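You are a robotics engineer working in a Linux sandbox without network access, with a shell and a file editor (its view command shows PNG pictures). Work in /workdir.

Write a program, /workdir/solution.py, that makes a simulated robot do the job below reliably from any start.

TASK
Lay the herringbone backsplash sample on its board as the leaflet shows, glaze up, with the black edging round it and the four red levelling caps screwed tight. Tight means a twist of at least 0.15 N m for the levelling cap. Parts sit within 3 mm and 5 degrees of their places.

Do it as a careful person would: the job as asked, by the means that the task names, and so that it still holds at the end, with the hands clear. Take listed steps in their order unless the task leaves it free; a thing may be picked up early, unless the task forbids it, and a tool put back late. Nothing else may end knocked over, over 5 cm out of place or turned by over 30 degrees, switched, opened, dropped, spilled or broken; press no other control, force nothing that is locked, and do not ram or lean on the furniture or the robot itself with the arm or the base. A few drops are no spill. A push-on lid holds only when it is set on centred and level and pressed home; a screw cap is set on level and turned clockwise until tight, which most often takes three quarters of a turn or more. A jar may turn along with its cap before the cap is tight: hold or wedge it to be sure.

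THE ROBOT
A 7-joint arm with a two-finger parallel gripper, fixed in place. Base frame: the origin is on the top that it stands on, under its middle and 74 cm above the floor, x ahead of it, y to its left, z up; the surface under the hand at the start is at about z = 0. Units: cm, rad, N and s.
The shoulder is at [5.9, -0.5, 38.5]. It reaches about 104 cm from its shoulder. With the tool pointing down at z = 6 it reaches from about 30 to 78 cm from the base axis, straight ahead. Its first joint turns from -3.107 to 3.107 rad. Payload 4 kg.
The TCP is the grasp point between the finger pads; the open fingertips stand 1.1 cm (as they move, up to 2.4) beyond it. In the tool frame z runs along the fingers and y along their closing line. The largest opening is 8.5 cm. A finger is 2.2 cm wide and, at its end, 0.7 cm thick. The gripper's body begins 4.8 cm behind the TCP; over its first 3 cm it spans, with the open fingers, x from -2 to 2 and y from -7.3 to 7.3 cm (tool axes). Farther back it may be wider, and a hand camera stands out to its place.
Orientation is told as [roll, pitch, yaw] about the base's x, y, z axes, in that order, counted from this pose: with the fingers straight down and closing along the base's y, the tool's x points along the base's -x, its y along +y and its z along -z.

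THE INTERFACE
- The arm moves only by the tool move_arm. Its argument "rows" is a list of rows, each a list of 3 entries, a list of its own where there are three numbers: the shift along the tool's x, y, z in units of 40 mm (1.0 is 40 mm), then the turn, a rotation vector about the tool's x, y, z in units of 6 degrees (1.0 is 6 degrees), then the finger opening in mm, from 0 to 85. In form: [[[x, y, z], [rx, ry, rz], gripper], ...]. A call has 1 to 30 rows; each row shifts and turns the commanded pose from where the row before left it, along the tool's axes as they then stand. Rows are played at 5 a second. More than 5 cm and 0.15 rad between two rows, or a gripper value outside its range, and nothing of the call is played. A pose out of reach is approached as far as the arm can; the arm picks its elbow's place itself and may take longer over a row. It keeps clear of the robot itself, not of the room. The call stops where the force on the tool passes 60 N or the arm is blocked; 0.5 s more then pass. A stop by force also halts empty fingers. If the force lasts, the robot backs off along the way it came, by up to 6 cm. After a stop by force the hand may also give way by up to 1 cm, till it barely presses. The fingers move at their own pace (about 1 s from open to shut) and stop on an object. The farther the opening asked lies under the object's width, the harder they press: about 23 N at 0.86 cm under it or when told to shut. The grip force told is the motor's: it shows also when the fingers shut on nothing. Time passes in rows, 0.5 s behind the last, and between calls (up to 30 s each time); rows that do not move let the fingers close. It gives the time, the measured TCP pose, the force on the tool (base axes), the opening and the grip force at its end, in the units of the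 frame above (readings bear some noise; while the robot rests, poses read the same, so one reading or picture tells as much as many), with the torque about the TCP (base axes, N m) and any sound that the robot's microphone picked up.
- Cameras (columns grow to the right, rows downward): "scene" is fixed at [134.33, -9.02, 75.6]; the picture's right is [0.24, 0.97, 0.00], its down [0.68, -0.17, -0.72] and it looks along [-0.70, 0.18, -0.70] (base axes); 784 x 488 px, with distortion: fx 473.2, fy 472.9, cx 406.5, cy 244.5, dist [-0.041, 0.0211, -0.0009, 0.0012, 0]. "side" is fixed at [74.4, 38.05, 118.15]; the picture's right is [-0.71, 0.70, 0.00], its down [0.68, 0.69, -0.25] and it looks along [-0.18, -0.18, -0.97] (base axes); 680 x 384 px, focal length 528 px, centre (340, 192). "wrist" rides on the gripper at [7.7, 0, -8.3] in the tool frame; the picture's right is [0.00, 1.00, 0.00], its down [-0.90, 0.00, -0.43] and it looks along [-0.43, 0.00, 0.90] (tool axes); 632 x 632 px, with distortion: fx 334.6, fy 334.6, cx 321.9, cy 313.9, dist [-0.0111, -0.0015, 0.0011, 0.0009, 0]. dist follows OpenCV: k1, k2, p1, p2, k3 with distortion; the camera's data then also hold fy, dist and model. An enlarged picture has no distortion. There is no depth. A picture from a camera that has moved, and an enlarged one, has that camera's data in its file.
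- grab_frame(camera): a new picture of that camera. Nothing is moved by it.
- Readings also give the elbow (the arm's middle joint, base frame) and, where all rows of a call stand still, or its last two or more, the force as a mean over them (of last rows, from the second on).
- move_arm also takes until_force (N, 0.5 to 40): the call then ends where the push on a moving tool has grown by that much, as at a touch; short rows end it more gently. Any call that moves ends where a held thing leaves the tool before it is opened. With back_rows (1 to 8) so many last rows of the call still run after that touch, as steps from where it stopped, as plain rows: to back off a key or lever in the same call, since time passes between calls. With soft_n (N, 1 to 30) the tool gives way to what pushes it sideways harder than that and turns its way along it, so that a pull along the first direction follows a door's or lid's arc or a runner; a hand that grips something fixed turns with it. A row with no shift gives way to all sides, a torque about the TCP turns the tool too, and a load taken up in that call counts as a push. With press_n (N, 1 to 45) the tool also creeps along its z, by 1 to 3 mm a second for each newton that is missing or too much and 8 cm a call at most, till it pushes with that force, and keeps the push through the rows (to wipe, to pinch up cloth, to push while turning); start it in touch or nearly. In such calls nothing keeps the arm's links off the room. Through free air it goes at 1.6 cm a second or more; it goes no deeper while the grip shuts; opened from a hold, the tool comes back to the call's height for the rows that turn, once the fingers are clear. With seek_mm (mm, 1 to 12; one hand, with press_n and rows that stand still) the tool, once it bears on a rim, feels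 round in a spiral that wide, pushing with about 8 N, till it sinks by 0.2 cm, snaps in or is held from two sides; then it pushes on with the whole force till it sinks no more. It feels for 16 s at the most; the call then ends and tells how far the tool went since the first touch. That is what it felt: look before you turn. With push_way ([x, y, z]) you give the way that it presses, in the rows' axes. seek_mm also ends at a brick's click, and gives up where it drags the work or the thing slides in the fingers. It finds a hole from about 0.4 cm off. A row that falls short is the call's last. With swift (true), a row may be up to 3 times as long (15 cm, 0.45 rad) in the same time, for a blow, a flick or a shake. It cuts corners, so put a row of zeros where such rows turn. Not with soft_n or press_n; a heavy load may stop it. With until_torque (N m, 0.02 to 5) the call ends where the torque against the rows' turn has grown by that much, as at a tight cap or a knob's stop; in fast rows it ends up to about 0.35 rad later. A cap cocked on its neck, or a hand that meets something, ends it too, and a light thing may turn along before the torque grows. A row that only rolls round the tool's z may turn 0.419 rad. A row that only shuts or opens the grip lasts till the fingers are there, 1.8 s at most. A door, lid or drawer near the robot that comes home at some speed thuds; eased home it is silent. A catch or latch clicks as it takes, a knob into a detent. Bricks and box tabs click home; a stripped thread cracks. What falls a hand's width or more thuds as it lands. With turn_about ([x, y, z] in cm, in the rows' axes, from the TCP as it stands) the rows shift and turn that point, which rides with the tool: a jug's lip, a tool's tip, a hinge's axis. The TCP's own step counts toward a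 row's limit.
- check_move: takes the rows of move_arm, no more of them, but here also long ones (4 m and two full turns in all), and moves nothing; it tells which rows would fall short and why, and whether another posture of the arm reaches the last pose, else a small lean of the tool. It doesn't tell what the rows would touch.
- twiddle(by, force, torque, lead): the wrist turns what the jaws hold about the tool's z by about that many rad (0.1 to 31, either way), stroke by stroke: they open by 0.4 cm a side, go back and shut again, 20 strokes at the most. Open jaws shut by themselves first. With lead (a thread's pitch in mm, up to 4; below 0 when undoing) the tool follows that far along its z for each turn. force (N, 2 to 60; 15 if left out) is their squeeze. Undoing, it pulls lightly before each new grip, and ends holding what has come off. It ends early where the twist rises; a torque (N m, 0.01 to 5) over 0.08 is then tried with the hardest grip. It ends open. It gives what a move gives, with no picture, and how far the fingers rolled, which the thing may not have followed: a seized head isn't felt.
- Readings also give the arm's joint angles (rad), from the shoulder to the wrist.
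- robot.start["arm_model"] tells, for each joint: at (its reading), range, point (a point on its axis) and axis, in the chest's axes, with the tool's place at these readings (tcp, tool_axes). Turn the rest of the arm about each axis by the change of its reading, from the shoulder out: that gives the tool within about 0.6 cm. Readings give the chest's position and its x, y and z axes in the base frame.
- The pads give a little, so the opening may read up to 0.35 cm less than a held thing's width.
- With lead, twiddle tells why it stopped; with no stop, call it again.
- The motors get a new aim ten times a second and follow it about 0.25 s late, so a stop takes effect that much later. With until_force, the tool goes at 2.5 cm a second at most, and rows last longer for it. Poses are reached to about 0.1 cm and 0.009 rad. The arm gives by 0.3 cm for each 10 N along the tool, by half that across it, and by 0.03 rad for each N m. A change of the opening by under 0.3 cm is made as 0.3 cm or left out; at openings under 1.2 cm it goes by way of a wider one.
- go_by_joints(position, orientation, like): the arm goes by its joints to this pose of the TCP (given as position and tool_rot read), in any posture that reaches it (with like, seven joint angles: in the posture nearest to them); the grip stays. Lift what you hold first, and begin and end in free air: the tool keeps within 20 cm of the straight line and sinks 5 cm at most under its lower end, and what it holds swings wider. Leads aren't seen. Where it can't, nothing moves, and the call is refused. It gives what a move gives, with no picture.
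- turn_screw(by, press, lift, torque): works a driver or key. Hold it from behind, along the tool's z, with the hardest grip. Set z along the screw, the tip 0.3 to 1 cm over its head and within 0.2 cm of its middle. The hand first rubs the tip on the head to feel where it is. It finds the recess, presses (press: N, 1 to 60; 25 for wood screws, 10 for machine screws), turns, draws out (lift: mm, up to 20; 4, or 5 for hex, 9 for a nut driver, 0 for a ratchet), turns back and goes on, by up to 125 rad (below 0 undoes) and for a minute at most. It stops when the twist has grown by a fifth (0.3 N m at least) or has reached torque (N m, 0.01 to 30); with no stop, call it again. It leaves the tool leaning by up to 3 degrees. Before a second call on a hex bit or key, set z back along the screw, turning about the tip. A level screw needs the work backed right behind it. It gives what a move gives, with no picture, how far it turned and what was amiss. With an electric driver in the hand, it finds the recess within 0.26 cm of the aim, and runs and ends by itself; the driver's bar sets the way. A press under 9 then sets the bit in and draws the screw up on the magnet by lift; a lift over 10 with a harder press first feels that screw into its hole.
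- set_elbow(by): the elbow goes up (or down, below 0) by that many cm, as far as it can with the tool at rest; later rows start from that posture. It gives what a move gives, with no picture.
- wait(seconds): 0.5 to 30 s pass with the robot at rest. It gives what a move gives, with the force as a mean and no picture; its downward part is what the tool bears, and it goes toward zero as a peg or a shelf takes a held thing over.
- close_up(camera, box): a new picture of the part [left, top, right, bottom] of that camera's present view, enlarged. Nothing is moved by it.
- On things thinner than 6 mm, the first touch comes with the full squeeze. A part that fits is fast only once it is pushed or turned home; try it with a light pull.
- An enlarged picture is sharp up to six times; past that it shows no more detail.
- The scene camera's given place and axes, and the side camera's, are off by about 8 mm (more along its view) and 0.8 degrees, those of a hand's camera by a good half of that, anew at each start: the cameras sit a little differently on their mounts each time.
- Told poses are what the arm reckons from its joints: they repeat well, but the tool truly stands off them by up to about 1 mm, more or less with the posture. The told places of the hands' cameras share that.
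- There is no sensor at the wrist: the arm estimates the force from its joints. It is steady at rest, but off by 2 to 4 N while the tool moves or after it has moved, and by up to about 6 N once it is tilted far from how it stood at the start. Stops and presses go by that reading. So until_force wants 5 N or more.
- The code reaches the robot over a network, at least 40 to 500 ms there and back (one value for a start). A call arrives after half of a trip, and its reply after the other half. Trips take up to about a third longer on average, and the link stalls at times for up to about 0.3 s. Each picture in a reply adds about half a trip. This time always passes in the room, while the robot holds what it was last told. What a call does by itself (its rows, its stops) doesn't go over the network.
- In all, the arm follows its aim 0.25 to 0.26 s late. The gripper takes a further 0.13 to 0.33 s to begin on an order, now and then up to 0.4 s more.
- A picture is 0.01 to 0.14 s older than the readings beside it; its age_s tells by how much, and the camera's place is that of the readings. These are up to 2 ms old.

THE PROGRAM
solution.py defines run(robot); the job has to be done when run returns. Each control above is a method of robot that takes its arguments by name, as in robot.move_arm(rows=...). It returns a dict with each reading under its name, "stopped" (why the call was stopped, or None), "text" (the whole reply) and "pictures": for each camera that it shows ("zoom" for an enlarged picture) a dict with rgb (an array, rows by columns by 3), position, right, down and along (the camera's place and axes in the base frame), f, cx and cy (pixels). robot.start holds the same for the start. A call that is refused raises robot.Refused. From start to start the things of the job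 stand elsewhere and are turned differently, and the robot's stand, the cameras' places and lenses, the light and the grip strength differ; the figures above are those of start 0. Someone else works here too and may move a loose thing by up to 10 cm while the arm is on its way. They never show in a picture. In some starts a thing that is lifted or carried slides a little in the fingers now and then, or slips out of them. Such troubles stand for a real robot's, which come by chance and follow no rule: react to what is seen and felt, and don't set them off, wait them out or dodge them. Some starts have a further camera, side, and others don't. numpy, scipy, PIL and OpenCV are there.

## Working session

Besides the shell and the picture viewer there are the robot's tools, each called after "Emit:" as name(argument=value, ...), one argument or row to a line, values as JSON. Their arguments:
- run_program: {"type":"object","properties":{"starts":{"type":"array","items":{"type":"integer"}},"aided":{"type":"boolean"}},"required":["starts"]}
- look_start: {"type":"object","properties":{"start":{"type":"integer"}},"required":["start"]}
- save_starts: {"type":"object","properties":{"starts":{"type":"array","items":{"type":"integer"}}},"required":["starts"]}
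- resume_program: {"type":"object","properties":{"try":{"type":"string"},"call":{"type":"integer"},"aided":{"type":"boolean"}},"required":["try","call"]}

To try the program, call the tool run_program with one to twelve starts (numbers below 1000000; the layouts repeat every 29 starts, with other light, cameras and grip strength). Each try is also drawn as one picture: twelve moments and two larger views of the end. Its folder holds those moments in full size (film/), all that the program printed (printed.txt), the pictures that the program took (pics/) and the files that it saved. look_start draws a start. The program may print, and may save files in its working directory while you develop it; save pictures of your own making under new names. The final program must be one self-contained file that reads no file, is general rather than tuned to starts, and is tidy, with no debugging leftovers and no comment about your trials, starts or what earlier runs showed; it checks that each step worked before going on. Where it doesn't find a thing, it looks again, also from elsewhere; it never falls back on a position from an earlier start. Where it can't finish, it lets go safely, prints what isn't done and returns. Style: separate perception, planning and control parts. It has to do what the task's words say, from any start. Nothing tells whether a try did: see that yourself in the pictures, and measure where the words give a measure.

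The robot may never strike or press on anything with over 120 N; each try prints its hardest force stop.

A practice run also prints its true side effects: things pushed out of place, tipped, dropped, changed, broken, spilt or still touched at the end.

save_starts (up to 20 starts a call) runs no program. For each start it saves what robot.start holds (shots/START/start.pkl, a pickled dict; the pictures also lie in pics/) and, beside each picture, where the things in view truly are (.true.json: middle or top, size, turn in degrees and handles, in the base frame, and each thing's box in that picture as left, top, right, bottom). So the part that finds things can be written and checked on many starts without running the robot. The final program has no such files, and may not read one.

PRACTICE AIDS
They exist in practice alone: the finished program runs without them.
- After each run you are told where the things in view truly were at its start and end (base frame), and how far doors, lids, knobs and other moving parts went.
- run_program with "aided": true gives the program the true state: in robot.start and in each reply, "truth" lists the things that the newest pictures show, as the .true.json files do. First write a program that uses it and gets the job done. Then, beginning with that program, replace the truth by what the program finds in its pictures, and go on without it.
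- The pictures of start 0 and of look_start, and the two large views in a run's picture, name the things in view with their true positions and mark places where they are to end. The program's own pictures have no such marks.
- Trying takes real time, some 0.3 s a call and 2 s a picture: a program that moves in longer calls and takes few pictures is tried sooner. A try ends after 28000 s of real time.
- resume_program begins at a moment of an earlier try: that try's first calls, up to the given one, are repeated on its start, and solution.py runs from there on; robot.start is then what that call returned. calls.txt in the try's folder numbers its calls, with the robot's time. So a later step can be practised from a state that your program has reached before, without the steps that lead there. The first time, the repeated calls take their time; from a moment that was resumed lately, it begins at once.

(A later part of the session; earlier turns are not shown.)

```bash
cd /workdir && cat src/b_perception.py | head -420
```

```text
# ======================================================================================================
# Perception
# ======================================================================================================

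class View:
    """A picture, the camera that took it, and the pixels that are hidden by things near the camera."""

    def __init__(self, picture):
        self.rgb = np.asarray(picture["rgb"], np.float32)
        left, _, right = np.linalg.svd(np.column_stack([picture[k] for k in ("right", "down", "along")]))
        self.told = self.camera = Frame(left @ right, np.array(picture["position"], float))
        self.focal = np.array([picture["f"], picture.get("fy", picture["f"])])
        self.middle = np.array([picture["cx"], picture["cy"]]) - 0.5
        self.distortion = np.array(picture.get("dist", np.zeros(5)), float)
        self.open = np.full(self.rgb.shape[:2], 255, np.uint8)
        self.tool = None

    def project(self, points, camera=None):
        """Pixels and depths of points in the base frame."""
        x, y, depth = np.moveaxis((camera or self.camera).local(points), -1, 0)
        x, y = x / np.maximum(depth, 0.3), y / np.maximum(depth, 0.3)
        k1, k2, p1, p2, k3 = self.distortion
        r2 = np.minimum(x * x + y * y, 2.5)
        gain = 1 + r2 * (k1 + r2 * (k2 + r2 * k3))
        cx, cy = np.clip(x, -1.5, 1.5), np.clip(y, -1.5, 1.5)
        bent = np.stack([x * gain + 2 * p1 * cx * cy + p2 * (r2 + 2 * cx * cx),
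                         y * gain + p1 * (r2 + 2 * cy * cy) + 2 * p2 * cx * cy], axis=-1)
        return bent * self.focal + self.middle, depth

    def sample(self, points, blur=0.0):
        """The colours at points in the base frame, and whether each is in sight."""
        points = np.asarray(points, float)
        pixels, depth = self.project(points.reshape(len(points), -1, 3))
        pixels = np.where(depth[..., None] > 0.3, np.clip(pixels, -9, 9999), -9).astype(np.float32)
        rgb = cv2.GaussianBlur(self.rgb, (0, 0), blur) if blur > 0.3 else self.rgb
        colours = cv2.remap(rgb, pixels, None, cv2.INTER_LINEAR, borderMode=cv2.BORDER_REPLICATE)
        seen = cv2.remap(self.open, pixels, None, cv2.INTER_LINEAR) == 255
        return colours.reshape(points.shape), seen.reshape(points.shape[:-1])

    def without(self, *solids):
        """This view with the convex solids, given by their corners, masked out."""
        view = copy.copy(self)
        view.open = self.open.copy()
        for corners in solids:
            local = self.camera.local(corners)
            near, far = local[local[:, 2] < 0.5], local[local[:, 2] >= 0.5]
            cuts = [a + (b - a) * (0.5 - a[2]) / (b[2] - a[2]) for a in near for b in far]
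            if len(far):
                pixels = self.project(self.camera(np.vstack([far, *cuts])))[0]
                cv2.fillConvexPoly(view.open, cv2.convexHull(np.clip(pixels, -3e4, 3e4).astype(np.int32)), 0)
        return view


def hand_solids(opening):
    """The parts of the hand that the wrist camera sees, in the tool's frame, with a margin."""
    half, tip = opening / 2, fingertip(opening)
    solids = [box_corners((-3.9, 3.0), (-4.2, 4.2), (-9.0, -6.5))]
    for side in (-1, 1):
        pad = box_corners((-1.3, 1.3), (side * (half - 0.15), side * (half + 1.0)), (tip + 0.2, tip - 4.0))
        knuckle = box_corners((-1.7, 1.7), (side * (half - 0.2), side * (half + 3.2)), (tip - 3.6,))
        root = box_corners((-2.2, 2.2), (side * 0.6, side * 7.6), (-7.0,))
        solids += [pad, np.vstack([knuckle, root])]
    return solids


def shades(rgb):
    """Lightness, greenness and yellowness, as logarithms so that differences ignore the exposure."""
    r, g, b = np.moveaxis(np.log(rgb + 12), -1, 0)
    return np.stack([(r + g + b) / 3, g - r, (r + g) / 2 - b], axis=-1)


class Plan:
    """A view redrawn from straight above, true to scale at one height."""

    def __init__(self, view, height, scale, centre=None, radius=None):
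        above = view.camera.origin[2] - height
        ahead = view.camera.axes[:2, 2] * above * 0.5
        self.centre = view.camera.origin[:2] + ahead if centre is None else np.asarray(centre)[:2]
        self.scale, self.height = scale, height
        self.half = int((radius or min(1.3 * above, 64)) * scale)
        columns, rows = np.meshgrid(*[np.arange(2 * self.half + 1)] * 2)
        self.points = self.point(columns, rows)
        colours, self.seen = view.sample(self.points, blur=0.35 * view.focal[0] / above / scale)
        self.shades = shades(colours)

    def point(self, column, row, angle=0.0):
        """The place of a pixel of this plan, or of the plan as turned() gives it."""
        local = np.stack([column - self.half, row - self.half, 0 * np.asarray(row)], axis=-1) / self.scale
        return Frame.level(*self.centre, self.height, angle)(local)

    def turned(self, image, angle):
        """The image with the direction `angle` along its rows."""
        turn = Frame.level(0, 0, 0, angle).axes[:2, :2]
        matrix = np.column_stack([turn, self.half - turn @ [self.half, self.half]])
        return cv2.warpAffine(image, matrix, image.shape[:2], flags=cv2.INTER_LINEAR | cv2.WARP_INVERSE_MAP)

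    def shifted(self, image, along, across):
        """At each pixel, the image's value that many cm further on."""
        return np.roll(image, (-round(across * self.scale), -round(along * self.scale)), axis=(0, 1))

    def mean(self, image, along, across):
        return cv2.blur(image, (int(along * self.scale) | 1, int(across * self.scale) | 1))

    def disc(self, diameter):
        return cv2.getStructuringElement(cv2.MORPH_ELLIPSE, (int(diameter * self.scale) | 1,) * 2)

    def peaks(self, score, least, angle):
        """(score, frame on the table) for each local maximum of a turned score image."""
        rows, columns = np.nonzero((score > least) & (score >= cv2.dilate(score, np.ones((7, 7)))))
        return [(float(score[r, c]), Frame.level(*self.point(c, r, angle)[:2], 0, angle))
                for r, c in zip(rows, columns)]


def best_apart(candidates, length, width):
    """Of (score, frame) pairs, the best ones whose middles lie outside each other's rectangle."""
    kept = []
    for score, frame in sorted(candidates, key=lambda c: -c[0]):
        if all(rectangle_distance(other, length, width, frame.origin) > 0 for _, other in kept):
            kept.append((score, frame))
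    return kept


# ------------------------------------------------------------------------------------------ outlines

def edge_strength(colour, step):
    """How much an RGB step from inside to outside looks like the edge of a thing of that colour."""
    r, g, b = np.moveaxis(step, -1, 0)
    light = (r + g + b) / 3
    if colour == "white":
        return np.maximum(-light, 0.3 * light)
    if colour == "green":
        return 1.5 * np.maximum(r - g, 0) + 0.4 * np.abs(light)
    if colour == "red":
        return np.maximum(g - r, 0)
    if colour == "black":
        return np.maximum(light, 0)
    return np.maximum(b - r, 0) + 0.5 * np.maximum(-light, 0)


def side_pieces(start, end, normal, count):
    """A straight edge as `count` pieces of sample points, each with its outward normal."""
    share = (np.arange(count)[:, None] + np.linspace(0.1, 0.9, 7)) / count
    points = np.asarray(start, float) + share[..., None] * np.subtract(end, start)
    return [(piece, np.array(normal, float)) for piece in points]


def box_outline(kind, eye, held=False):
    """An edging's contour or a tile's top face, for an eye given in the part's frame.

    On a held tile, the edge that stands out toward the eye is the one where its glaze ends.
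    """
    half, pieces = np.array([kind.length, kind.width]) / 2, []
    foot = 0.05 if kind.shape == "edging" else GLAZE_FOOT if held else kind.height - 0.07
    for axis, sign in itertools.product((0, 1), (-1, 1)):
        normal, along = np.eye(3)[axis] * sign, np.eye(3)[1 - axis]
        shoulder = EDGING_SHOULDER if kind.shape == "edging" and axis == 1 else kind.height - 0.07
        middle = normal * half[axis] + UP * (foot if eye @ normal > half[axis] else shoulder)
        span = along * (half[1 - axis] - 0.35)
        count = int(np.clip(round(half[1 - axis] * 1.2), 2, 8))
        pieces += side_pieces(middle - span, middle + span, normal, count)
    return pieces


def cap_outline(eye):
    """The contour of a cap: its flange where the body leaves it free, and the far rim of its top."""
    def off_axis(point, height):
        return np.linalg.norm((eye + (point - eye) * (height - eye[2]) / (point[2] - eye[2]))[:2])

    pieces, body, flange = [], CAP.grip_width / 2 - 0.03, CAP.width / 2
    for angle in np.linspace(0, 2 * np.pi, 24, endpoint=False):
        normal = direction(angle)
        arc = np.array([direction(angle + a) for a in np.linspace(-0.1, 0.1, 7)])
        low = arc * flange + UP * (0.03 if eye @ normal > flange else CAP_FLANGE)
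        if min(off_axis(low[3], z) for z in np.linspace(0.7, CAP.height, 8)) > body + 0.1:
            pieces.append((low, normal))
        top = arc * body + UP * CAP.height
        if eye @ normal < body and off_axis(top[3], CAP_FLANGE) > flange + 0.15:
            pieces.append((top, normal))
    return pieces


def rim_outline(eye):
    """Of each strip of the board's rim, the upper edge that is turned away from the eye."""
    middle, pieces = np.array([*RIM_MIDDLE, RIM_TOP - 0.03]), []
    for axis, sign in itertools.product((0, 1), (-1, 1)):
        outward, along = np.eye(3)[axis] * sign, np.eye(3)[1 - axis] * RIM_INSIDE[1 - axis]
        beyond = (eye - middle) @ outward - RIM_INSIDE[axis] - RIM_WIDTH / 2
        edge = middle + outward * (RIM_INSIDE[axis] + (RIM_WIDTH if beyond < 0 else 0))
        if abs(beyond) < 1.3 * (eye[2] - RIM_TOP):
            pieces += side_pieces(edge - along, edge + along, outward * (1 if beyond < 0 else -1), 10)
    return pieces


@dataclass
class Fit:
    frame: Frame
    support: float  # the share of the outline in sight that was found where the frame puts it
    sighted: float  # the share of the outline in sight


def fit_outline(view, pieces, colour, frame, spread, searched=(0, 1, 5)):
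    """Moves a frame till the outline lies on the picture's edges.

    `spread` tells how far each of its six freedoms may be off. Those in `searched` are tried out on a
    grid first; a robust least-squares fit of all of them follows.
    """
    if len(pieces) < 4:
        return Fit(frame, 0.0, 0.0)
    points, normals = (np.array(part) for part in zip(*pieces))
    spread, change = np.array(spread, float), np.zeros(6)
    for searching in (True, False):
        now = frame.nudged(change)
        world, outward, middles = now(points), normals @ now.axes.T, points.mean(axis=1)
        pixels = view.project(now(middles))[0]
        across = (view.project(world[:, -1])[0] - view.project(world[:, 0])[0])[:, ::-1] * [1, -1]
        per_cm = ((view.project(now(middles) + 0.02 * outward)[0] - pixels) * across).sum(axis=1) / 0.02
        across /= np.where(np.abs(per_cm) < 1e-6, 1e-6, per_cm)[:, None]
        slopes = np.stack([((view.project(frame.nudged(change + 1e-3 * unit)(middles))[0] - pixels)
                            * across).sum(axis=1) / 1e-3 for unit in np.eye(6)], axis=1)
        slopes = np.clip(slopes, -25, 25)
        grain = float(np.clip(np.median(np.linalg.norm(across, axis=1)), 0.04, 0.3))
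        step, reach = grain / 2, 0.2 + 4 * grain
        if searching:
            reach += np.percentile(np.abs(slopes[:, searched]) @ spread[list(searched)], 90)
        offsets = np.arange(-round(reach / step), round(reach / step) + 1) * step
        colours, seen = view.sample(world[:, None] + offsets[None, :, None, None] * outward[:, None, None])
        profile, seen = colours.mean(axis=2), seen.all(axis=2)
        rise = sum(np.roll(profile, -k, axis=1) - np.roll(profile, k, axis=1) for k in (1, 2, 3)) / 3
        strength = edge_strength(colour, rise) / (profile.mean(axis=(1, 2))[:, None] + 30)
        seen = cv2.erode(seen.astype(np.uint8), np.ones((1, 7)), borderValue=0) > 0
        strength = (strength * seen).astype(np.float32)
        rows, window, start = np.arange(len(points)), 0.06 + 1.5 * grain, np.zeros(6)
        if searching:
            start, coarseness = search_grid(strength, step, slopes, spread, searched)
            window += coarseness
        expected = slopes @ start
        nearby = np.abs(offsets - expected[:, None]) <= window
        peak = np.clip(np.argmax(strength * nearby, axis=1), 1, len(offsets) - 2)
        before, at, after = (strength[rows, peak + k] for k in (-1, 0, 1))
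        found = offsets[peak] + step * np.clip((after - before) / (2 * (2 * at - before - after) + 1e-6), -1, 1)
        sighted = (seen | ~nearby).all(axis=1) & nearby.any(axis=1)
        usable = sighted & (at > 0.035) & (at >= np.maximum(before, after))
        noise, move = 0.02 + 0.5 * grain, start
        for _ in range(8):
            weights = usable / (noise ** 2 + (found - slopes @ move) ** 2)
            prior = 1 / np.maximum(spread, 1e-5) ** 2
            move = np.linalg.solve(slopes.T * weights @ slopes + np.diag(prior),
                                   slopes.T * weights @ found - prior * change)
        change = change + move
    agreeing = usable & (np.abs(found - slopes @ move) < 0.05 + grain)
    return Fit(frame.nudged(change), agreeing.sum() / max(sighted.sum(), 4), sighted.mean())


def search_grid(strength, step, slopes, spread, searched):
    """The change of the searched freedoms that puts most of an outline on edges, and the grid's pitch."""
    sway = np.percentile(np.abs(slopes), 90, axis=0) * spread
    pitch = max(2 * step, sway[list(searched)].max() / 12)
    axes = [np.linspace(-1, 1, 2 * int(np.ceil(sway[i] / pitch)) + 1) * spread[i] if i in searched else [0.0]
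            for i in range(6)]
    grid = np.stack(np.meshgrid(*axes), axis=-1).reshape(-1, 6)
    votes = cv2.dilate(strength / (strength + 0.2), np.ones((1, int(1.5 * pitch / step) | 1)))
    index = np.clip(np.rint(grid @ slopes.T / step).astype(int) + votes.shape[1] // 2, 0, votes.shape[1] - 1)
    score = votes[np.arange(len(votes)), index].mean(axis=1)
    score -= 0.01 * np.linalg.norm(grid / np.maximum(spread, 1e-5), axis=1)
    return grid[np.argmax(score)], pitch


def fit_part(view, kind, frame, spread, searched=(0, 1, 5)):
    eye = frame.local(view.camera.origin)
    pieces = cap_outline(eye) if kind is CAP else box_outline(kind, eye)
    return fit_outline(view, pieces, kind.colour, frame, spread, searched)


def fit_resting(view, kind, frame, slack):
    """Fits a part that lies level, up to `slack` from the frame."""
    turn = 0.0 if kind is CAP else min(0.12, 2 * slack / kind.length)
    return fit_part(view, kind, frame, (slack, slack, 0, 0, 0, turn))


def fit_board(view, board, slack):
    pieces = rim_outline(board.local(view.camera.origin))
    return fit_outline(view, pieces, "wood", board, (slack, slack, 0, 0, 0, slack / 25))


def board_is_at(view, board):
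    """Whether what a view shows of the rim is where the frame puts it."""
    fit = fit_board(view, board, 0.5)
    shift = np.linalg.norm(fit.frame.origin - board.origin)
    return fit.sighted < 0.12 or (fit.support > 0.45 and shift < 0.25)


# --------------------------------------------------------------------------------------------- parts

def face_and_ground(view, kind, frame):
    """The shades on a part's top, and the median shade of what lies round it."""
    x, y = np.meshgrid(np.linspace(-1, 1, 15), np.linspace(-1, 1, 9))
    half = np.array([kind.length / 2, kind.width / 2, 0])
    grid = np.stack([x, y, 0 * x], axis=-1).reshape(-1, 3)
    face, on_face = view.sample(frame(grid * (half - [0.3, 0.3, 0]) + UP * kind.height))
    ring = grid[np.abs(grid).max(axis=1) == 1] * (half + [1.0, 1.0, 0])
    ground, on_ground = view.sample(frame(ring))
    if on_face.mean() < 0.4 or on_ground.mean() < 0.3:
        return None, None
    return shades(face[on_face]), np.median(shades(ground[on_ground]), axis=0)


def is_grey(shade):
    return abs(shade[1]) < 0.22 and abs(shade[2]) < 0.28 and shade[0] > 3.5


def is_red(shade):
    return (shade[..., 1] < -0.5) & (shade[..., 2] < -0.85 * shade[..., 1])


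def tile_colour(view, kind, frame):
    """'green', 'white' or None. Glare can make a green tile look white, never the other way round."""
    face, ground = face_and_ground(view, kind, frame)
    if face is None:
        return None
    greenness = face[:, 1] - np.clip(ground[1], -0.08, 0.1)
    if np.percentile(greenness, 85) > 0.13 and np.percentile(greenness, 15) > -0.12:
        return "green"
    lighter = np.percentile(face[:, 0], 25) - ground[0]
    return "white" if lighter > 0.08 and is_grey(np.median(face, axis=0)) else None


def find_tiles(view, **region):
    """Tiles that lie at z = 0, found as rectangles of edges."""
    plan = Plan(view, 0.9, 4, **region)
    layers = np.ascontiguousarray(plan.shades[..., :2], np.float32)
    seen = cv2.erode(plan.seen.astype(np.float32), np.ones((3, 3)))
    slopes = [cv2.Sobel(layers, cv2.CV_32F, *order) / 4 * seen[..., None] for order in ((1, 0), (0, 1))]
    candidates = {WHITE: [], WHITE_HALF: []}
    for angle in np.radians(np.arange(0, 180, 6)):
        c, s = np.cos(angle), np.sin(angle)
        along = np.linalg.norm(slopes[0] * c + slopes[1] * s, axis=2).astype(np.float32)
        across = np.linalg.norm(slopes[1] * c - slopes[0] * s, axis=2).astype(np.float32)
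        excess = plan.turned(along - across, angle)
        ends, sides = np.maximum(excess, 0), np.maximum(-excess, 0)
        ends = plan.mean(cv2.dilate(ends / (ends + 0.07), np.ones((1, 3))), 0, 4)
        sides = plan.mean(cv2.dilate(sides / (sides + 0.07), np.ones((3, 1))), 4, 0)
        for kind, found in candidates.items():
            stretch = (kind.length - kind.width) / 2
            scores = [plan.shifted(ends, sign * kind.length / 2, 0) for sign in (-1, 1)]
            scores += [plan.shifted(sides, x, sign * kind.width / 2) for x in (-stretch, stretch) for sign in (-1, 1)]
            found += plan.peaks((np.min(scores, axis=0) + np.mean(scores, axis=0)) / 2, 0.55, angle)
    parts = []
    for size, found in candidates.items():
        for _, frame in best_apart(found, 3, 3)[:24]:
            colour = tile_colour(view, size, frame)
            if colour:
                kind = next(k for k in TILES if k.colour == colour and k.length == size.length)
                fit = fit_resting(view, kind, frame, 0.7)
                if fit.support > 0.6 and fit.sighted > 0.7:
                    parts.append(Part(kind, fit.frame, fit.support))
    return parts


def is_edging(view, kind, frame, on_table=True):
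    """Whether a bar shows at the frame that is darker than its sides, is not brown, and ends where it should."""
    def patch(along, across):
        colours, seen = view.sample(frame(box_corners(along, across, (0.8,))).reshape(len(along), -1, 3))
        return np.where(seen, np.log(colours.max(axis=2) + 12), np.nan), colours

    half, width = kind.length / 2, np.linspace(-0.6, 0.6, 7)
    along = np.linspace(0.8 - half, half - 0.8, 16)
    across, colours = patch(along, width)
    core, shade = across.min(axis=1), np.median(shades(colours), axis=(0, 1))
    sides = [patch(along, sign * np.linspace(1.2, 2.4, 5)) for sign in (-1, 1)]
    contrast = np.minimum(*(light.max(axis=1) for light, _ in sides)) - core
    ends = [patch(sign * (half + np.array([0.8, 1.4, 2.0])), width)[0].min(axis=1).max() for sign in (-1, 1)]
    if np.isnan(contrast).mean() > 0.4 or np.isnan(ends).any():
        return False
    left, right = (np.median(shades(colours[np.arange(len(along)), np.nan_to_num(light).argmax(axis=1)]), axis=0)
                   for light, colours in sides)
    contrast = np.nanpercentile(contrast, 10)
    bare = is_grey(left) and is_grey(right) and np.abs(left - right)[1:].max() < 0.12
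    return (contrast > 0.45 and min(ends) - np.nanmedian(core) > 0.65 * contrast
            and shade[2] < min(left[2], right[2]) + 0.2 and (bare or not on_table))


def find_edgings(view, **region):
    """Edgings that lie at z = 0, found as dark lines of the right length with bare ends."""
    plan = Plan(view, 0.8, 3, **region)
    light = np.ascontiguousarray(plan.shades[..., 0], np.float32)
    usual = cv2.morphologyEx(cv2.morphologyEx(light, cv2.MORPH_CLOSE, plan.disc(5)), cv2.MORPH_OPEN, plan.disc(9))
    dark = (np.clip((usual - light - 0.25) / 0.4, 0, 1) * plan.seen).astype(np.float32)
    bare = ((1 - dark) * plan.seen).astype(np.float32)
    candidates = {LONG_EDGING: [], SHORT_EDGING: []}
    for angle in np.radians(np.arange(0, 180, 2)):
        turned, free = plan.turned(dark, angle), plan.mean(plan.turned(bare, angle), 0.9, 0.9)
        line = plan.mean(cv2.dilate(turned, np.ones((3, 1))), 3, 0)
        for kind, found in candidates.items():
            half = kind.length / 2
            weakest = np.min([plan.shifted(line, x, 0) for x in np.linspace(1.7 - half, half - 1.7, 7)], axis=0)
            ends = np.minimum(plan.shifted(free, half + 1.5, 0), plan.shifted(free, -half - 1.5, 0))
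            found += plan.peaks(np.minimum(weakest, ends) * (0.5 + plan.mean(turned, kind.length, 1.4) / 2),
                                0.45, angle)
    parts = []
    for kind, found in candidates.items():
        for _, frame in best_apart(found, kind.length, 3.6)[:8]:
            fit = fit_part(view, kind, frame, (1.6, 0.9, 0, 0, 0, 0.04))
            if fit.support > 0.55 and fit.sighted > 0.7 and is_edging(view, kind, fit.frame, on_table=not region):
                parts.append(Part(kind, fit.frame, fit.support))
    return parts


def find_caps(view, **region):
    """Caps, found as red patches of the right size; the score tells how well they match an upright one."""
    plan = Plan(view, 1.3, 4, **region)
    red = is_red(plan.shades) & plan.seen
    count, _, stats, middles = cv2.connectedComponentsWithStats(red.astype(np.uint8))
    parts = []
    for (_, _, width, height, area), middle in zip(stats[1:count], middles[1:count]):
        if 5.5 < area / plan.scale ** 2 < 26 and max(width, height) < 8 * plan.scale:
            fit = fit_resting(view, CAP, Frame.level(*plan.point(*middle)[:2]), 0.9)
            fit = fit_resting(view, CAP, fit.frame, 0.2)
            if fit.sighted > 0.7 and fit.support > 0.2:
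                parts.append(Part(CAP, fit.frame, fit.support))
    return parts
```

```bash
cd /workdir && cat src/b_perception.py | tail -n +421
```

```text
FINDERS = {"tile": find_tiles, "edging": find_edgings, "cap": find_caps}


def overlaps(one, other):
    margin = 0.8 if one.kind.shape == other.kind.shape == "edging" else 0.0
    return min(part_distance(one, other.frame.origin), part_distance(other, one.frame.origin)) < margin


def find_parts(views, board, shapes=FINDERS):
    """The parts that lie on the table round the board."""
    sightings = [part for shape in shapes for view in views for part in FINDERS[shape](view)]
    return merge_sightings([part for part in sightings if 0.5 < board_distance(board, part.frame.origin) < 65])


def merge_sightings(sightings):
    """One part for each group of sightings at the same spot; those seen often and well score highest."""
    groups = []
    for part in sorted(sightings, key=lambda p: -p.score - 0.01 * p.kind.length):
        group = next((g for g in groups if g[0].kind.shape == part.kind.shape and overlaps(g[0], part)), None)
        if group is None:
            groups.append([part])
        else:
            group.append(part)
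    parts = []
    for group in groups:
        sizes = [[p for p in group if p.kind.length == length] for length in {p.kind.length for p in group}]
        alike = max(sizes, key=lambda same: sum(p.score for p in same) * same[0].kind.length)
        kind = next((p.kind for p in alike if p.kind.colour == "green"), alike[0].kind)
        parts.append(Part(kind, alike[0].frame, sum(p.score for p in alike)))
    return parts


def fit_in_space(views, kind, frame):
    """Fits all six freedoms of a tile or an edging in each view, then finds the pose that suits them all."""
    tilt, corners, drawn = min(0.15, 1.5 / kind.length), part_corners(kind)[1::2], []
    roll = 0.15 if kind.shape == "tile" else 0.0
    for view in views:
        frame = fit_part(view, kind, frame, (0.4, 0.4, 0.8, roll, tilt, 0.03), (0, 1, 2)).frame
        drawn.append(view.project(frame(corners))[0])

    def misses(change):
        pixels = [view.project(frame.nudged(change)(corners))[0] for view in views]
        return np.append(np.subtract(pixels, drawn), change[3] / (roll + 1e-3))

    return frame.nudged(least_squares(misses, np.zeros(6), loss="soft_l1").x)


def find_stray(views, kind, near, known, board):
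    """The frame of a part that may lean or lie on other things, within some 12 cm of a point; or None.

    The finder is run on planes at several heights and leans, and what it finds is tried in all views.
    """
    if kind is CAP:
        return find_stray_cap(views, near, known, board)
    leans = [np.zeros(3)] + [0.22 * direction(way) for way in np.arange(6) * np.pi / 3 if kind.shape == "tile"]
    best, least = None, 0.5
    for view, height, lean in itertools.product(views, (0.0, 1.1, 2.3), leans):
        plane, seen_from_plane = Frame.level(*near[:2], height).nudged([0, 0, 0, *lean]), copy.copy(view)
        seen_from_plane.camera = plane.inverse() * view.camera
        for part in FINDERS[kind.shape](seen_from_plane, centre=(0, 0), radius=13 + kind.length / 2):
            frame = plane * part.frame
            if part.kind.length != kind.length or any(looks_same(view, Part(kind, frame), p) for p in known):
                continue
            if is_propped(kind, frame, known, board):
                frame = fit_in_space([view, *views], kind, frame)
            elif height or lean.any():
                continue
            if heights(kind, frame).min() < -0.6:
                continue
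            colours = [tile_colour(other, kind, frame) for other in views]
            if kind.shape == "tile" and ("green" in colours) != (kind.colour == "green"):
                continue
            score = np.mean([fit_resting(other, kind, frame, 0.1).support for other in views])
            score -= 0.01 * np.linalg.norm((frame.origin - near)[:2])
            if score > least:
                best, least = frame, score
    return best


def is_propped(kind, frame, known, board):
    """Whether a part reaches over the board or over a known part, so that it need not lie flat on the table."""
    shares = np.linspace(-0.5, 0.5, 15)
    under = frame(box_corners(shares * kind.length, shares * kind.width, (0,)))
    gap = np.min([board_distance(board, under)] + [part_distance(part, under) for part in known])
    return gap < (-0.2 if kind.shape == "edging" else 0.3)


def looks_same(view, one, other):
    """Whether two parts would cover each other in a view."""
    turn = np.abs(wrap(one.frame.angle - other.frame.angle + one.kind.turns)).min()
    pixels, depths = view.project([part.frame(UP * part.kind.height) for part in (one, other)])
    shift = np.linalg.norm(pixels[0] - pixels[1]) * depths[0] / view.focal[0]
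    return one.kind.length == other.kind.length and turn < 0.1 and shift < 0.8


def settled(kind, frame):
    """A stray's frame without the lean and the height above the table that are too small to be real."""
    if frame.lean > (0.2 if kind is CAP else 0.35 / kind.length):
        return frame
    x, y, z = frame(UP * kind.height / 2) - UP * kind.height / 2
    return Frame.level(x, y, z if z > 0.5 else 0.0, frame.angle)


def find_stray_cap(views, near, known, board):
    """A cap in any attitude, by matching its silhouette with the red in the views. Its frame's y is level."""
    solids, patches = cap_solids(), []
    for view in views:
        view = view.without(*(part.frame(solid * 1.1) for part in known if part.kind is CAP for solid in solids))
        count, labels, stats, middles = cv2.connectedComponentsWithStats(
            (is_red(shades(view.rgb)) & (view.open > 0)).astype(np.uint8))
        pixel, depth = view.project(near)
        scale = view.focal[0] / depth
        gaps = [np.linalg.norm(middles[i] - pixel) / scale if i and 3 < stats[i, cv2.CC_STAT_AREA] / scale ** 2 < 22
                else np.inf for i in range(count)]
        if min(gaps) > 16:
            return None
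        middle = middles[np.argmin(gaps)]
        corner = np.maximum(middle - 4 * scale, 0).astype(int)
        crop = np.s_[corner[1]:corner[1] + int(8 * scale), corner[0]:corner[0] + int(8 * scale)]
        patches.append((view, middle, corner, labels[crop] == np.argmin(gaps), view.open[crop] > 0))

    def frame_of(values):
        x, y, z, way, lean = values
        return Frame.level(x, y, z, way).nudged([0, 0, 0, 0, lean, 0]).nudged([0, 0, -1.3, 0, 0, 0])

    def mismatch(values):
        placed = [frame_of(values)(solid) for solid in solids]
        lowest = np.vstack(placed)[:, 2].min()
        total = 0.05 * abs(lowest - (np.clip(lowest, BED, STUD_TOP) if on_board else 0))
        for view, _, corner, red, seen in patches:
            drawn = np.zeros(red.shape, np.uint8)
            for solid in placed:
                pixels = np.clip(view.project(solid)[0] - corner, -999, 999) * 16
                cv2.fillConvexPoly(drawn, cv2.convexHull(pixels.astype(np.int32)), 1, shift=4)
            total += ((drawn != red) & seen).sum() / red.sum() / len(patches)
        return total

    centre = least_squares(lambda point: np.ravel([view.project(point)[0] - middle for view, middle, *_ in patches]),
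                           near).x
    on_board = board_distance(board, centre) < 0.5
    starts = [[np.array([*centre[:2], centre[2] - 0.9 * (lean > 2.4), way, lean]) for way in CAP.turns]
              for lean in (0.05, 0.6, 1.75, 3.1)]
    steps = np.vstack([np.zeros(5), np.diag([0.25, 0.25, 0.4, 0.4, 0.2])])
    best = min((minimize(mismatch, start, method="Nelder-Mead", options=dict(initial_simplex=start + steps, maxfev=300))
                for group in starts for start in sorted(group, key=mismatch)[:2]), key=lambda result: result.fun)
    x, y, z, way, lean = best.x
    return frame_of((x, y, z, way + np.pi * (wrap(lean) < 0), abs(wrap(lean)))) if best.fun < 0.3 else None


def end_matches(view, edging, sign):
    """For each roll, how well the outline of an edging's far end lies on the edges in an enlarged view of it."""
    end = edging.frame * Frame.level(sign * edging.kind.length / 2, 0)
    scale = view.focal[0] / view.project(end.origin)[1]
    light = cv2.GaussianBlur(shades(view.rgb)[..., 0], (0, 0), 0.02 * scale)
    slopes = np.dstack([cv2.Sobel(light, cv2.CV_32F, *order) for order in ((1, 0), (0, 1))]) * scale / 8
    shifts = box_corners(*[np.arange(-0.7, 0.71, 0.02)] * 2, (0,))[:, None, :2] * scale
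    for roll in EDGING_ROLLS:
        section = edging_section(roll)
        corners = view.project(end(np.vstack([section, section - [sign * 0.6, 0, 0]])))[0]
        hull = cv2.convexHull(corners.astype(np.float32), returnPoints=False)[:, 0]
        points, ways = [], []
        for first, second in zip(hull, np.roll(hull, -1)):
            if min(first, second) < len(section):
                side = corners[second] - corners[first]
                count = int(round(np.linalg.norm(side) / scale / 0.04))
                points += [corners[first] + side * (step + 0.5) / count for step in range(count)]
                ways += [complex(*side) / np.linalg.norm(side)] * count
        found = cv2.remap(slopes, (shifts + points).astype(np.float32), None, cv2.INTER_LINEAR) @ [1, 1j] / ways
        strength = np.maximum(np.abs(found.imag) - 3 * np.abs(found.real), 0)
        yield (strength / (strength + 1.5)).mean(axis=1).max()


def edging_roll(views, edging):
    """How far an edging has rolled, from views of its end at -x and of its end at +x; None if they don't tell."""
    scores = np.mean([list(end_matches(view, edging, sign)) for view, sign in zip(views, (-1, 1))], axis=0)
    return EDGING_ROLLS[np.argmax(scores)] if scores.max() > 0.4 else None


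def fit_held(view, kind, expected):
    """The frame of a tile or cap between the fingers: as expected, unless it has clearly slid along them or tipped."""
    hold, eye = expected.inverse() * view.tool, expected.local(view.camera.origin)
    pivot = Frame.level(*hold([0, 0, fingertip(kind.grip_width) - 0.35]), hold.angle + np.pi)
    outline = cap_outline(eye) if kind is CAP else box_outline(kind, eye, held=True)
    pieces = [(pivot.local(points), normal @ pivot.axes) for points, normal in outline]

    def fit(spread, searched):
        return fit_outline(view, pieces, kind.colour, expected * pivot, spread, searched)

    best = replace(fit((0.2, 0.05, 0.15, 0.002, 0.015, 0.005), (0, 2)), frame=expected * pivot)
    for along in (1.5, 4.0):
        moved = fit((along, 0.1, 0.1, 0.02, 0.25 if kind.length > kind.width else 0.05, 0.02), (0, 4))
        if moved.support > max(best.support + 0.15, 0.7):
            best = moved
    return best.frame * pivot.inverse()


def is_in_place(view, part):
    """Whether a laid part shows where it belongs."""
    if part.kind.shape == "edging":
        line = np.outer(np.linspace(-0.48, 0.48, 30) * part.kind.length, (1, 0, 0)) + UP * EDGING_SHOULDER
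        colours, seen = view.sample(part.frame(line[:, None] + np.outer((-0.4, 0, 0.4), (0, 1, 0))))
        dark = colours.max(axis=2).min(axis=1) < 70
        return seen[:, 1].mean() > 0.3 and dark[seen[:, 1]].mean() > 0.85
    fit = fit_resting(view, part.kind, part.frame, 0.5)
    return fit.support > 0.5 and np.linalg.norm(fit.frame.origin - part.frame.origin) < 0.3


# --------------------------------------------------------------------------- board, leaflet and table

def find_board(views, former=None):
    """The board's frame from its wooden rim, or None. Its former frame, else the spacers, tell the way round.

    Before the camera is calibrated, the board may seem to lie somewhat nearer or farther than it does.
    """
    best, nearnesses = None, (0,) if former else (0, -1.5, 1.5, -3, 3)
    for told, nearer in itertools.product(views, nearnesses):
        view = copy.copy(told)
        view.camera = told.camera.nudged([0, 0, nearer, 0, 0, 0])
        plan = Plan(view, RIM_TOP, 2)
        warmth = np.ascontiguousarray(plan.shades[..., 2] - plan.shades[..., 1], np.float32)
        warmth = cv2.morphologyEx(warmth, cv2.MORPH_TOPHAT, plan.disc(3))
        warmth = (np.clip(warmth / 0.25, 0, 1) * plan.seen).astype(np.float32)
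        x, y = RIM_INSIDE + RIM_WIDTH / 2
        candidates = []
        for angle in np.radians(np.arange(0, 180, 3)):
            turned = plan.turned(warmth, angle)
            long = plan.mean(cv2.dilate(turned, np.ones((3, 1))), 2 * x, 0)
            short = plan.mean(cv2.dilate(turned, np.ones((1, 3))), 0, 2 * y)
            strips = [plan.shifted(long, 0, sign * y) for sign in (-1, 1)]
            strips += [plan.shifted(short, sign * x, 0) for sign in (-1, 1)]
            score = (np.min(strips, axis=0) + np.mean(strips, axis=0)) / 2 - plan.mean(turned, 2 * x - 3, 2 * y - 3)
            candidates += plan.peaks(score, 0.35, angle)
        for _, middle in best_apart(candidates, 10, 10)[:3]:
            fit = fit_board(view, middle * Frame.level(*-RIM_MIDDLE), 1.2)
            if fit.support > 0.6 and fit.sighted > 0.6:
                other = fit.frame * Frame.level(*2 * RIM_MIDDLE, 0, np.pi)
                likely = [np.mean(shades(view.sample(b(SPACERS))[0])[:, 2]) for b in (fit.frame, other)]
                score = fit.support * fit.sighted + abs(likely[0] - likely[1])
                if former:
                    likely = [np.cos(b.angle - former.angle) for b in (fit.frame, other)]
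                if best is None or score > best[0]:
                    best = score, (fit.frame, other)[int(np.argmax(likely))]


def spacer_pixels(view, board):
    """The middles of the yellow patches on the bare board."""
    bed, seen = view.sample(board(SPACERS + [1.5, 1.5, BED - SPACER_HEIGHT]))
    if seen.sum() < 4:
        return np.zeros((0, 2))
    r, g, b = np.moveaxis((view.rgb + 3) / (np.median(bed[seen], axis=0) + 3), -1, 0)
    yellow = ((r - b) > 0.4 * (r + b)) & (g > 0.55 * r) & (r > 0.2)
    count, labels, stats, middles = cv2.connectedComponentsWithStats(yellow.astype(np.uint8))
    cut = set(labels[cv2.erode(view.open, np.ones((5, 5)), borderValue=0) == 0])
    scale = view.focal[0] / view.camera.origin[2]
    return np.array([middles[i] for i in range(1, count)
                     if i not in cut and 0.15 < stats[i, cv2.CC_STAT_AREA] / scale ** 2 < 3]).reshape(-1, 2)


def calibrate(views, board):
    """The wrist camera's mounting error and the board's frame, from the spacers in several views.

    Also gives the number of spacers that agree with the result.
    """
    def residuals(values, pairs):
        frame = board * Frame.level(values[6], values[7], 0, values[8])
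        misses = [values[:6] / [0.5, 0.5, 0.5, 0.01, 0.01, 0.01] * 0.02]
        for view, (spacers, pixels) in zip(views, pairs):
            drawn, depth = view.project(frame(spacers), view.told.nudged(values[:6]))
            misses.append(((drawn - pixels) * depth[:, None] / view.focal * np.minimum(1, 20 / depth[:, None])).ravel())
        return np.concatenate(misses)

    def match(values, tolerance):
        frame, pairs = board * Frame.level(values[6], values[7], 0, values[8]), []
        for view, pixels in zip(views, patches):
            drawn, depth = view.project(frame(SPACERS), view.told.nudged(values[:6]))
            pixels = np.vstack([pixels, [[1e5, 1e5]]])
            gaps = np.linalg.norm(drawn[:, None] - pixels, axis=2) * depth[:, None] / view.focal[0]
            near = gaps.min(axis=1) < tolerance
            pairs.append((SPACERS[near], pixels[gaps.argmin(axis=1)[near]]))
        return pairs

    def solve(values):
        for tolerance, noise in ((1.9, 0.2), (0.8, 0.05), (0.25, 0.03)):
            pairs = match(values, tolerance)
            values = least_squares(residuals, values, args=(pairs,), loss="soft_l1", f_scale=noise).x
        return sum(len(spacers) for spacers, _ in match(values, 0.1)), values

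    patches = [spacer_pixels(view, board) for view in views]
    guesses = [np.zeros(9)] + [1.8 * sign * np.eye(9)[index] for index in (2, 6, 7) for sign in (-1, 1)]
    agreeing, values = max(map(solve, guesses), key=lambda result: result[0])
    return values[:6], board * Frame.level(values[6], values[7], 0, values[8]), agreeing


def find_leaflet(views, board):
    """The leaflet's frame, by matching the coarse look of its print in the views; or None."""
    across, up = np.meshgrid(np.arange(-20.25, 21, 1.5), np.arange(0.75, 29.5, 1.5))
    ink = sum(darkness * np.clip((w / 2 - np.abs(across - x)) / 1.5 + 0.5, 0, 1)
              * np.clip((h / 2 - np.abs(up - y)) / 1.5 + 0.5, 0, 1) for x, y, w, h, darkness in SHEET_PRINT).ravel()
    sheet = np.stack([-up * np.sin(SHEET_LEAN), across, 0.2 + up * np.cos(SHEET_LEAN)], axis=-1).reshape(-1, 3)

    def likeness(poses, stride):
        c, s = np.cos(poses[:, 2:]), np.sin(poses[:, 2:])
        x, y, z = sheet[::stride].T
        points = np.stack([poses[:, :1] + c * x - s * y, poses[:, 1:2] + s * x + c * y, z + 0 * c], axis=-1)
        total = np.zeros(len(poses))
        for view in views:
            colours, seen = view.sample(points, blur=view.focal[0] * 0.006)
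            count = seen.sum(axis=1, keepdims=True) + 1e-6
            light, paper = [(v - (v * seen).sum(axis=1, keepdims=True) / count) * seen
                            for v in (colours.mean(axis=2), -ink[None, ::stride])]
            norm = np.sqrt(((light ** 2).sum(axis=1) + 100 * count[:, 0]) * (paper ** 2).sum(axis=1)) + 1e-6
            total += np.maximum((light * paper).sum(axis=1) / norm, 0) ** 2 * seen.mean(axis=1)
        return total

    steps = np.arange(-45, 46, 2.0)
    poses = np.array([(*(board.origin[:2] + (x, y)), np.arctan2(-y, -x) + turn) for x in steps for y in steps
                      if 12 < np.hypot(x, y) < 46 for turn in np.radians(np.arange(-50, 51, 10))])
    scores = np.concatenate([likeness(chunk, 3) for chunk in np.array_split(poses, 8)])
    poses = poses[np.argsort(-scores)[:12]]
    around = np.array(list(itertools.product((-1, 0, 1), repeat=3))) * [1, 1, 0.08]
    for size in (1.0, 1.0, 0.5, 0.5, 0.25, 0.25):
        tried = poses[:, None] + around * size
        scores = likeness(tried.reshape(-1, 3), 1).reshape(len(poses), -1)
        poses = tried[np.arange(len(poses)), scores.argmax(axis=1)]
    x, y, angle = poses[np.argmax(scores.max(axis=1))]
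    return Frame.level(x, y, 0, angle) if scores.max() > 0.2 else None


class Table:
    """Where the table top was seen bare or under a part, and where other things stand on it."""

    def __init__(self, views, board, leaflet, parts):
        plans = [Plan(view, 0, 2, board.origin, 85) for view in views]
        self.plan, points = plans[0], plans[0].points
        gaps = np.min([board_distance(board, points)] + [part_distance(p, points) for p in parts], axis=0)
        beside, top = (gaps > 1.0) & (gaps < 2.5), gaps < 1.0
        for plan in plans:
            if (beside & plan.seen).sum() < 200:
                continue
            off = plan.shades - np.median(plan.shades[beside & plan.seen], axis=0)
            rough = cv2.morphologyEx(off.astype(np.float32), cv2.MORPH_GRADIENT, np.ones((3, 3))).max(axis=2)
            plain = (plan.seen & (rough < 0.12) & (np.abs(off[..., 1:]).max(axis=2) < 0.1)
                     & (off[..., 0] > -0.45) & (off[..., 0] < 0.25))
            plain = cv2.morphologyEx(plain.astype(np.uint8), cv2.MORPH_OPEN, np.ones((3, 3)))
            count, labels = cv2.connectedComponents(plain, connectivity=4)
            touching = np.bincount(labels[beside], minlength=count) > 40
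            top |= touching[labels] & (labels > 0)
        top = cv2.morphologyEx(top.astype(np.uint8), cv2.MORPH_CLOSE, self.plan.disc(3))
        whole = cv2.fillConvexPoly(np.zeros_like(top), cv2.convexHull(cv2.findNonZero(top)), 1)
        stand = rectangle_distance(leaflet * Frame.level(-STAND_DEPTH / 2, 0), STAND_DEPTH, SHEET_WIDTH, points)
        clutter = cv2.morphologyEx((whole - top) * (stand > 6), cv2.MORPH_OPEN, self.plan.disc(2.5))
        self.inset = cv2.distanceTransform(top, cv2.DIST_L2, 3) / self.plan.scale
        self.from_clutter = np.minimum(cv2.distanceTransform(1 - clutter, cv2.DIST_L2, 3) / self.plan.scale, 50)

    def _read(self, image, points):
        index = np.rint((np.asarray(points)[..., :2] - self.plan.centre) * self.plan.scale) + self.plan.half
        index = np.clip(index.astype(int), 0, 2 * self.plan.half)
        return image[index[..., 1], index[..., 0]]

    def room(self, points):
        """How far the points are inside the known table top."""
        return self._read(self.inset, points)

    def clutter_distance(self, points):
        return self._read(self.from_clutter, points)
```

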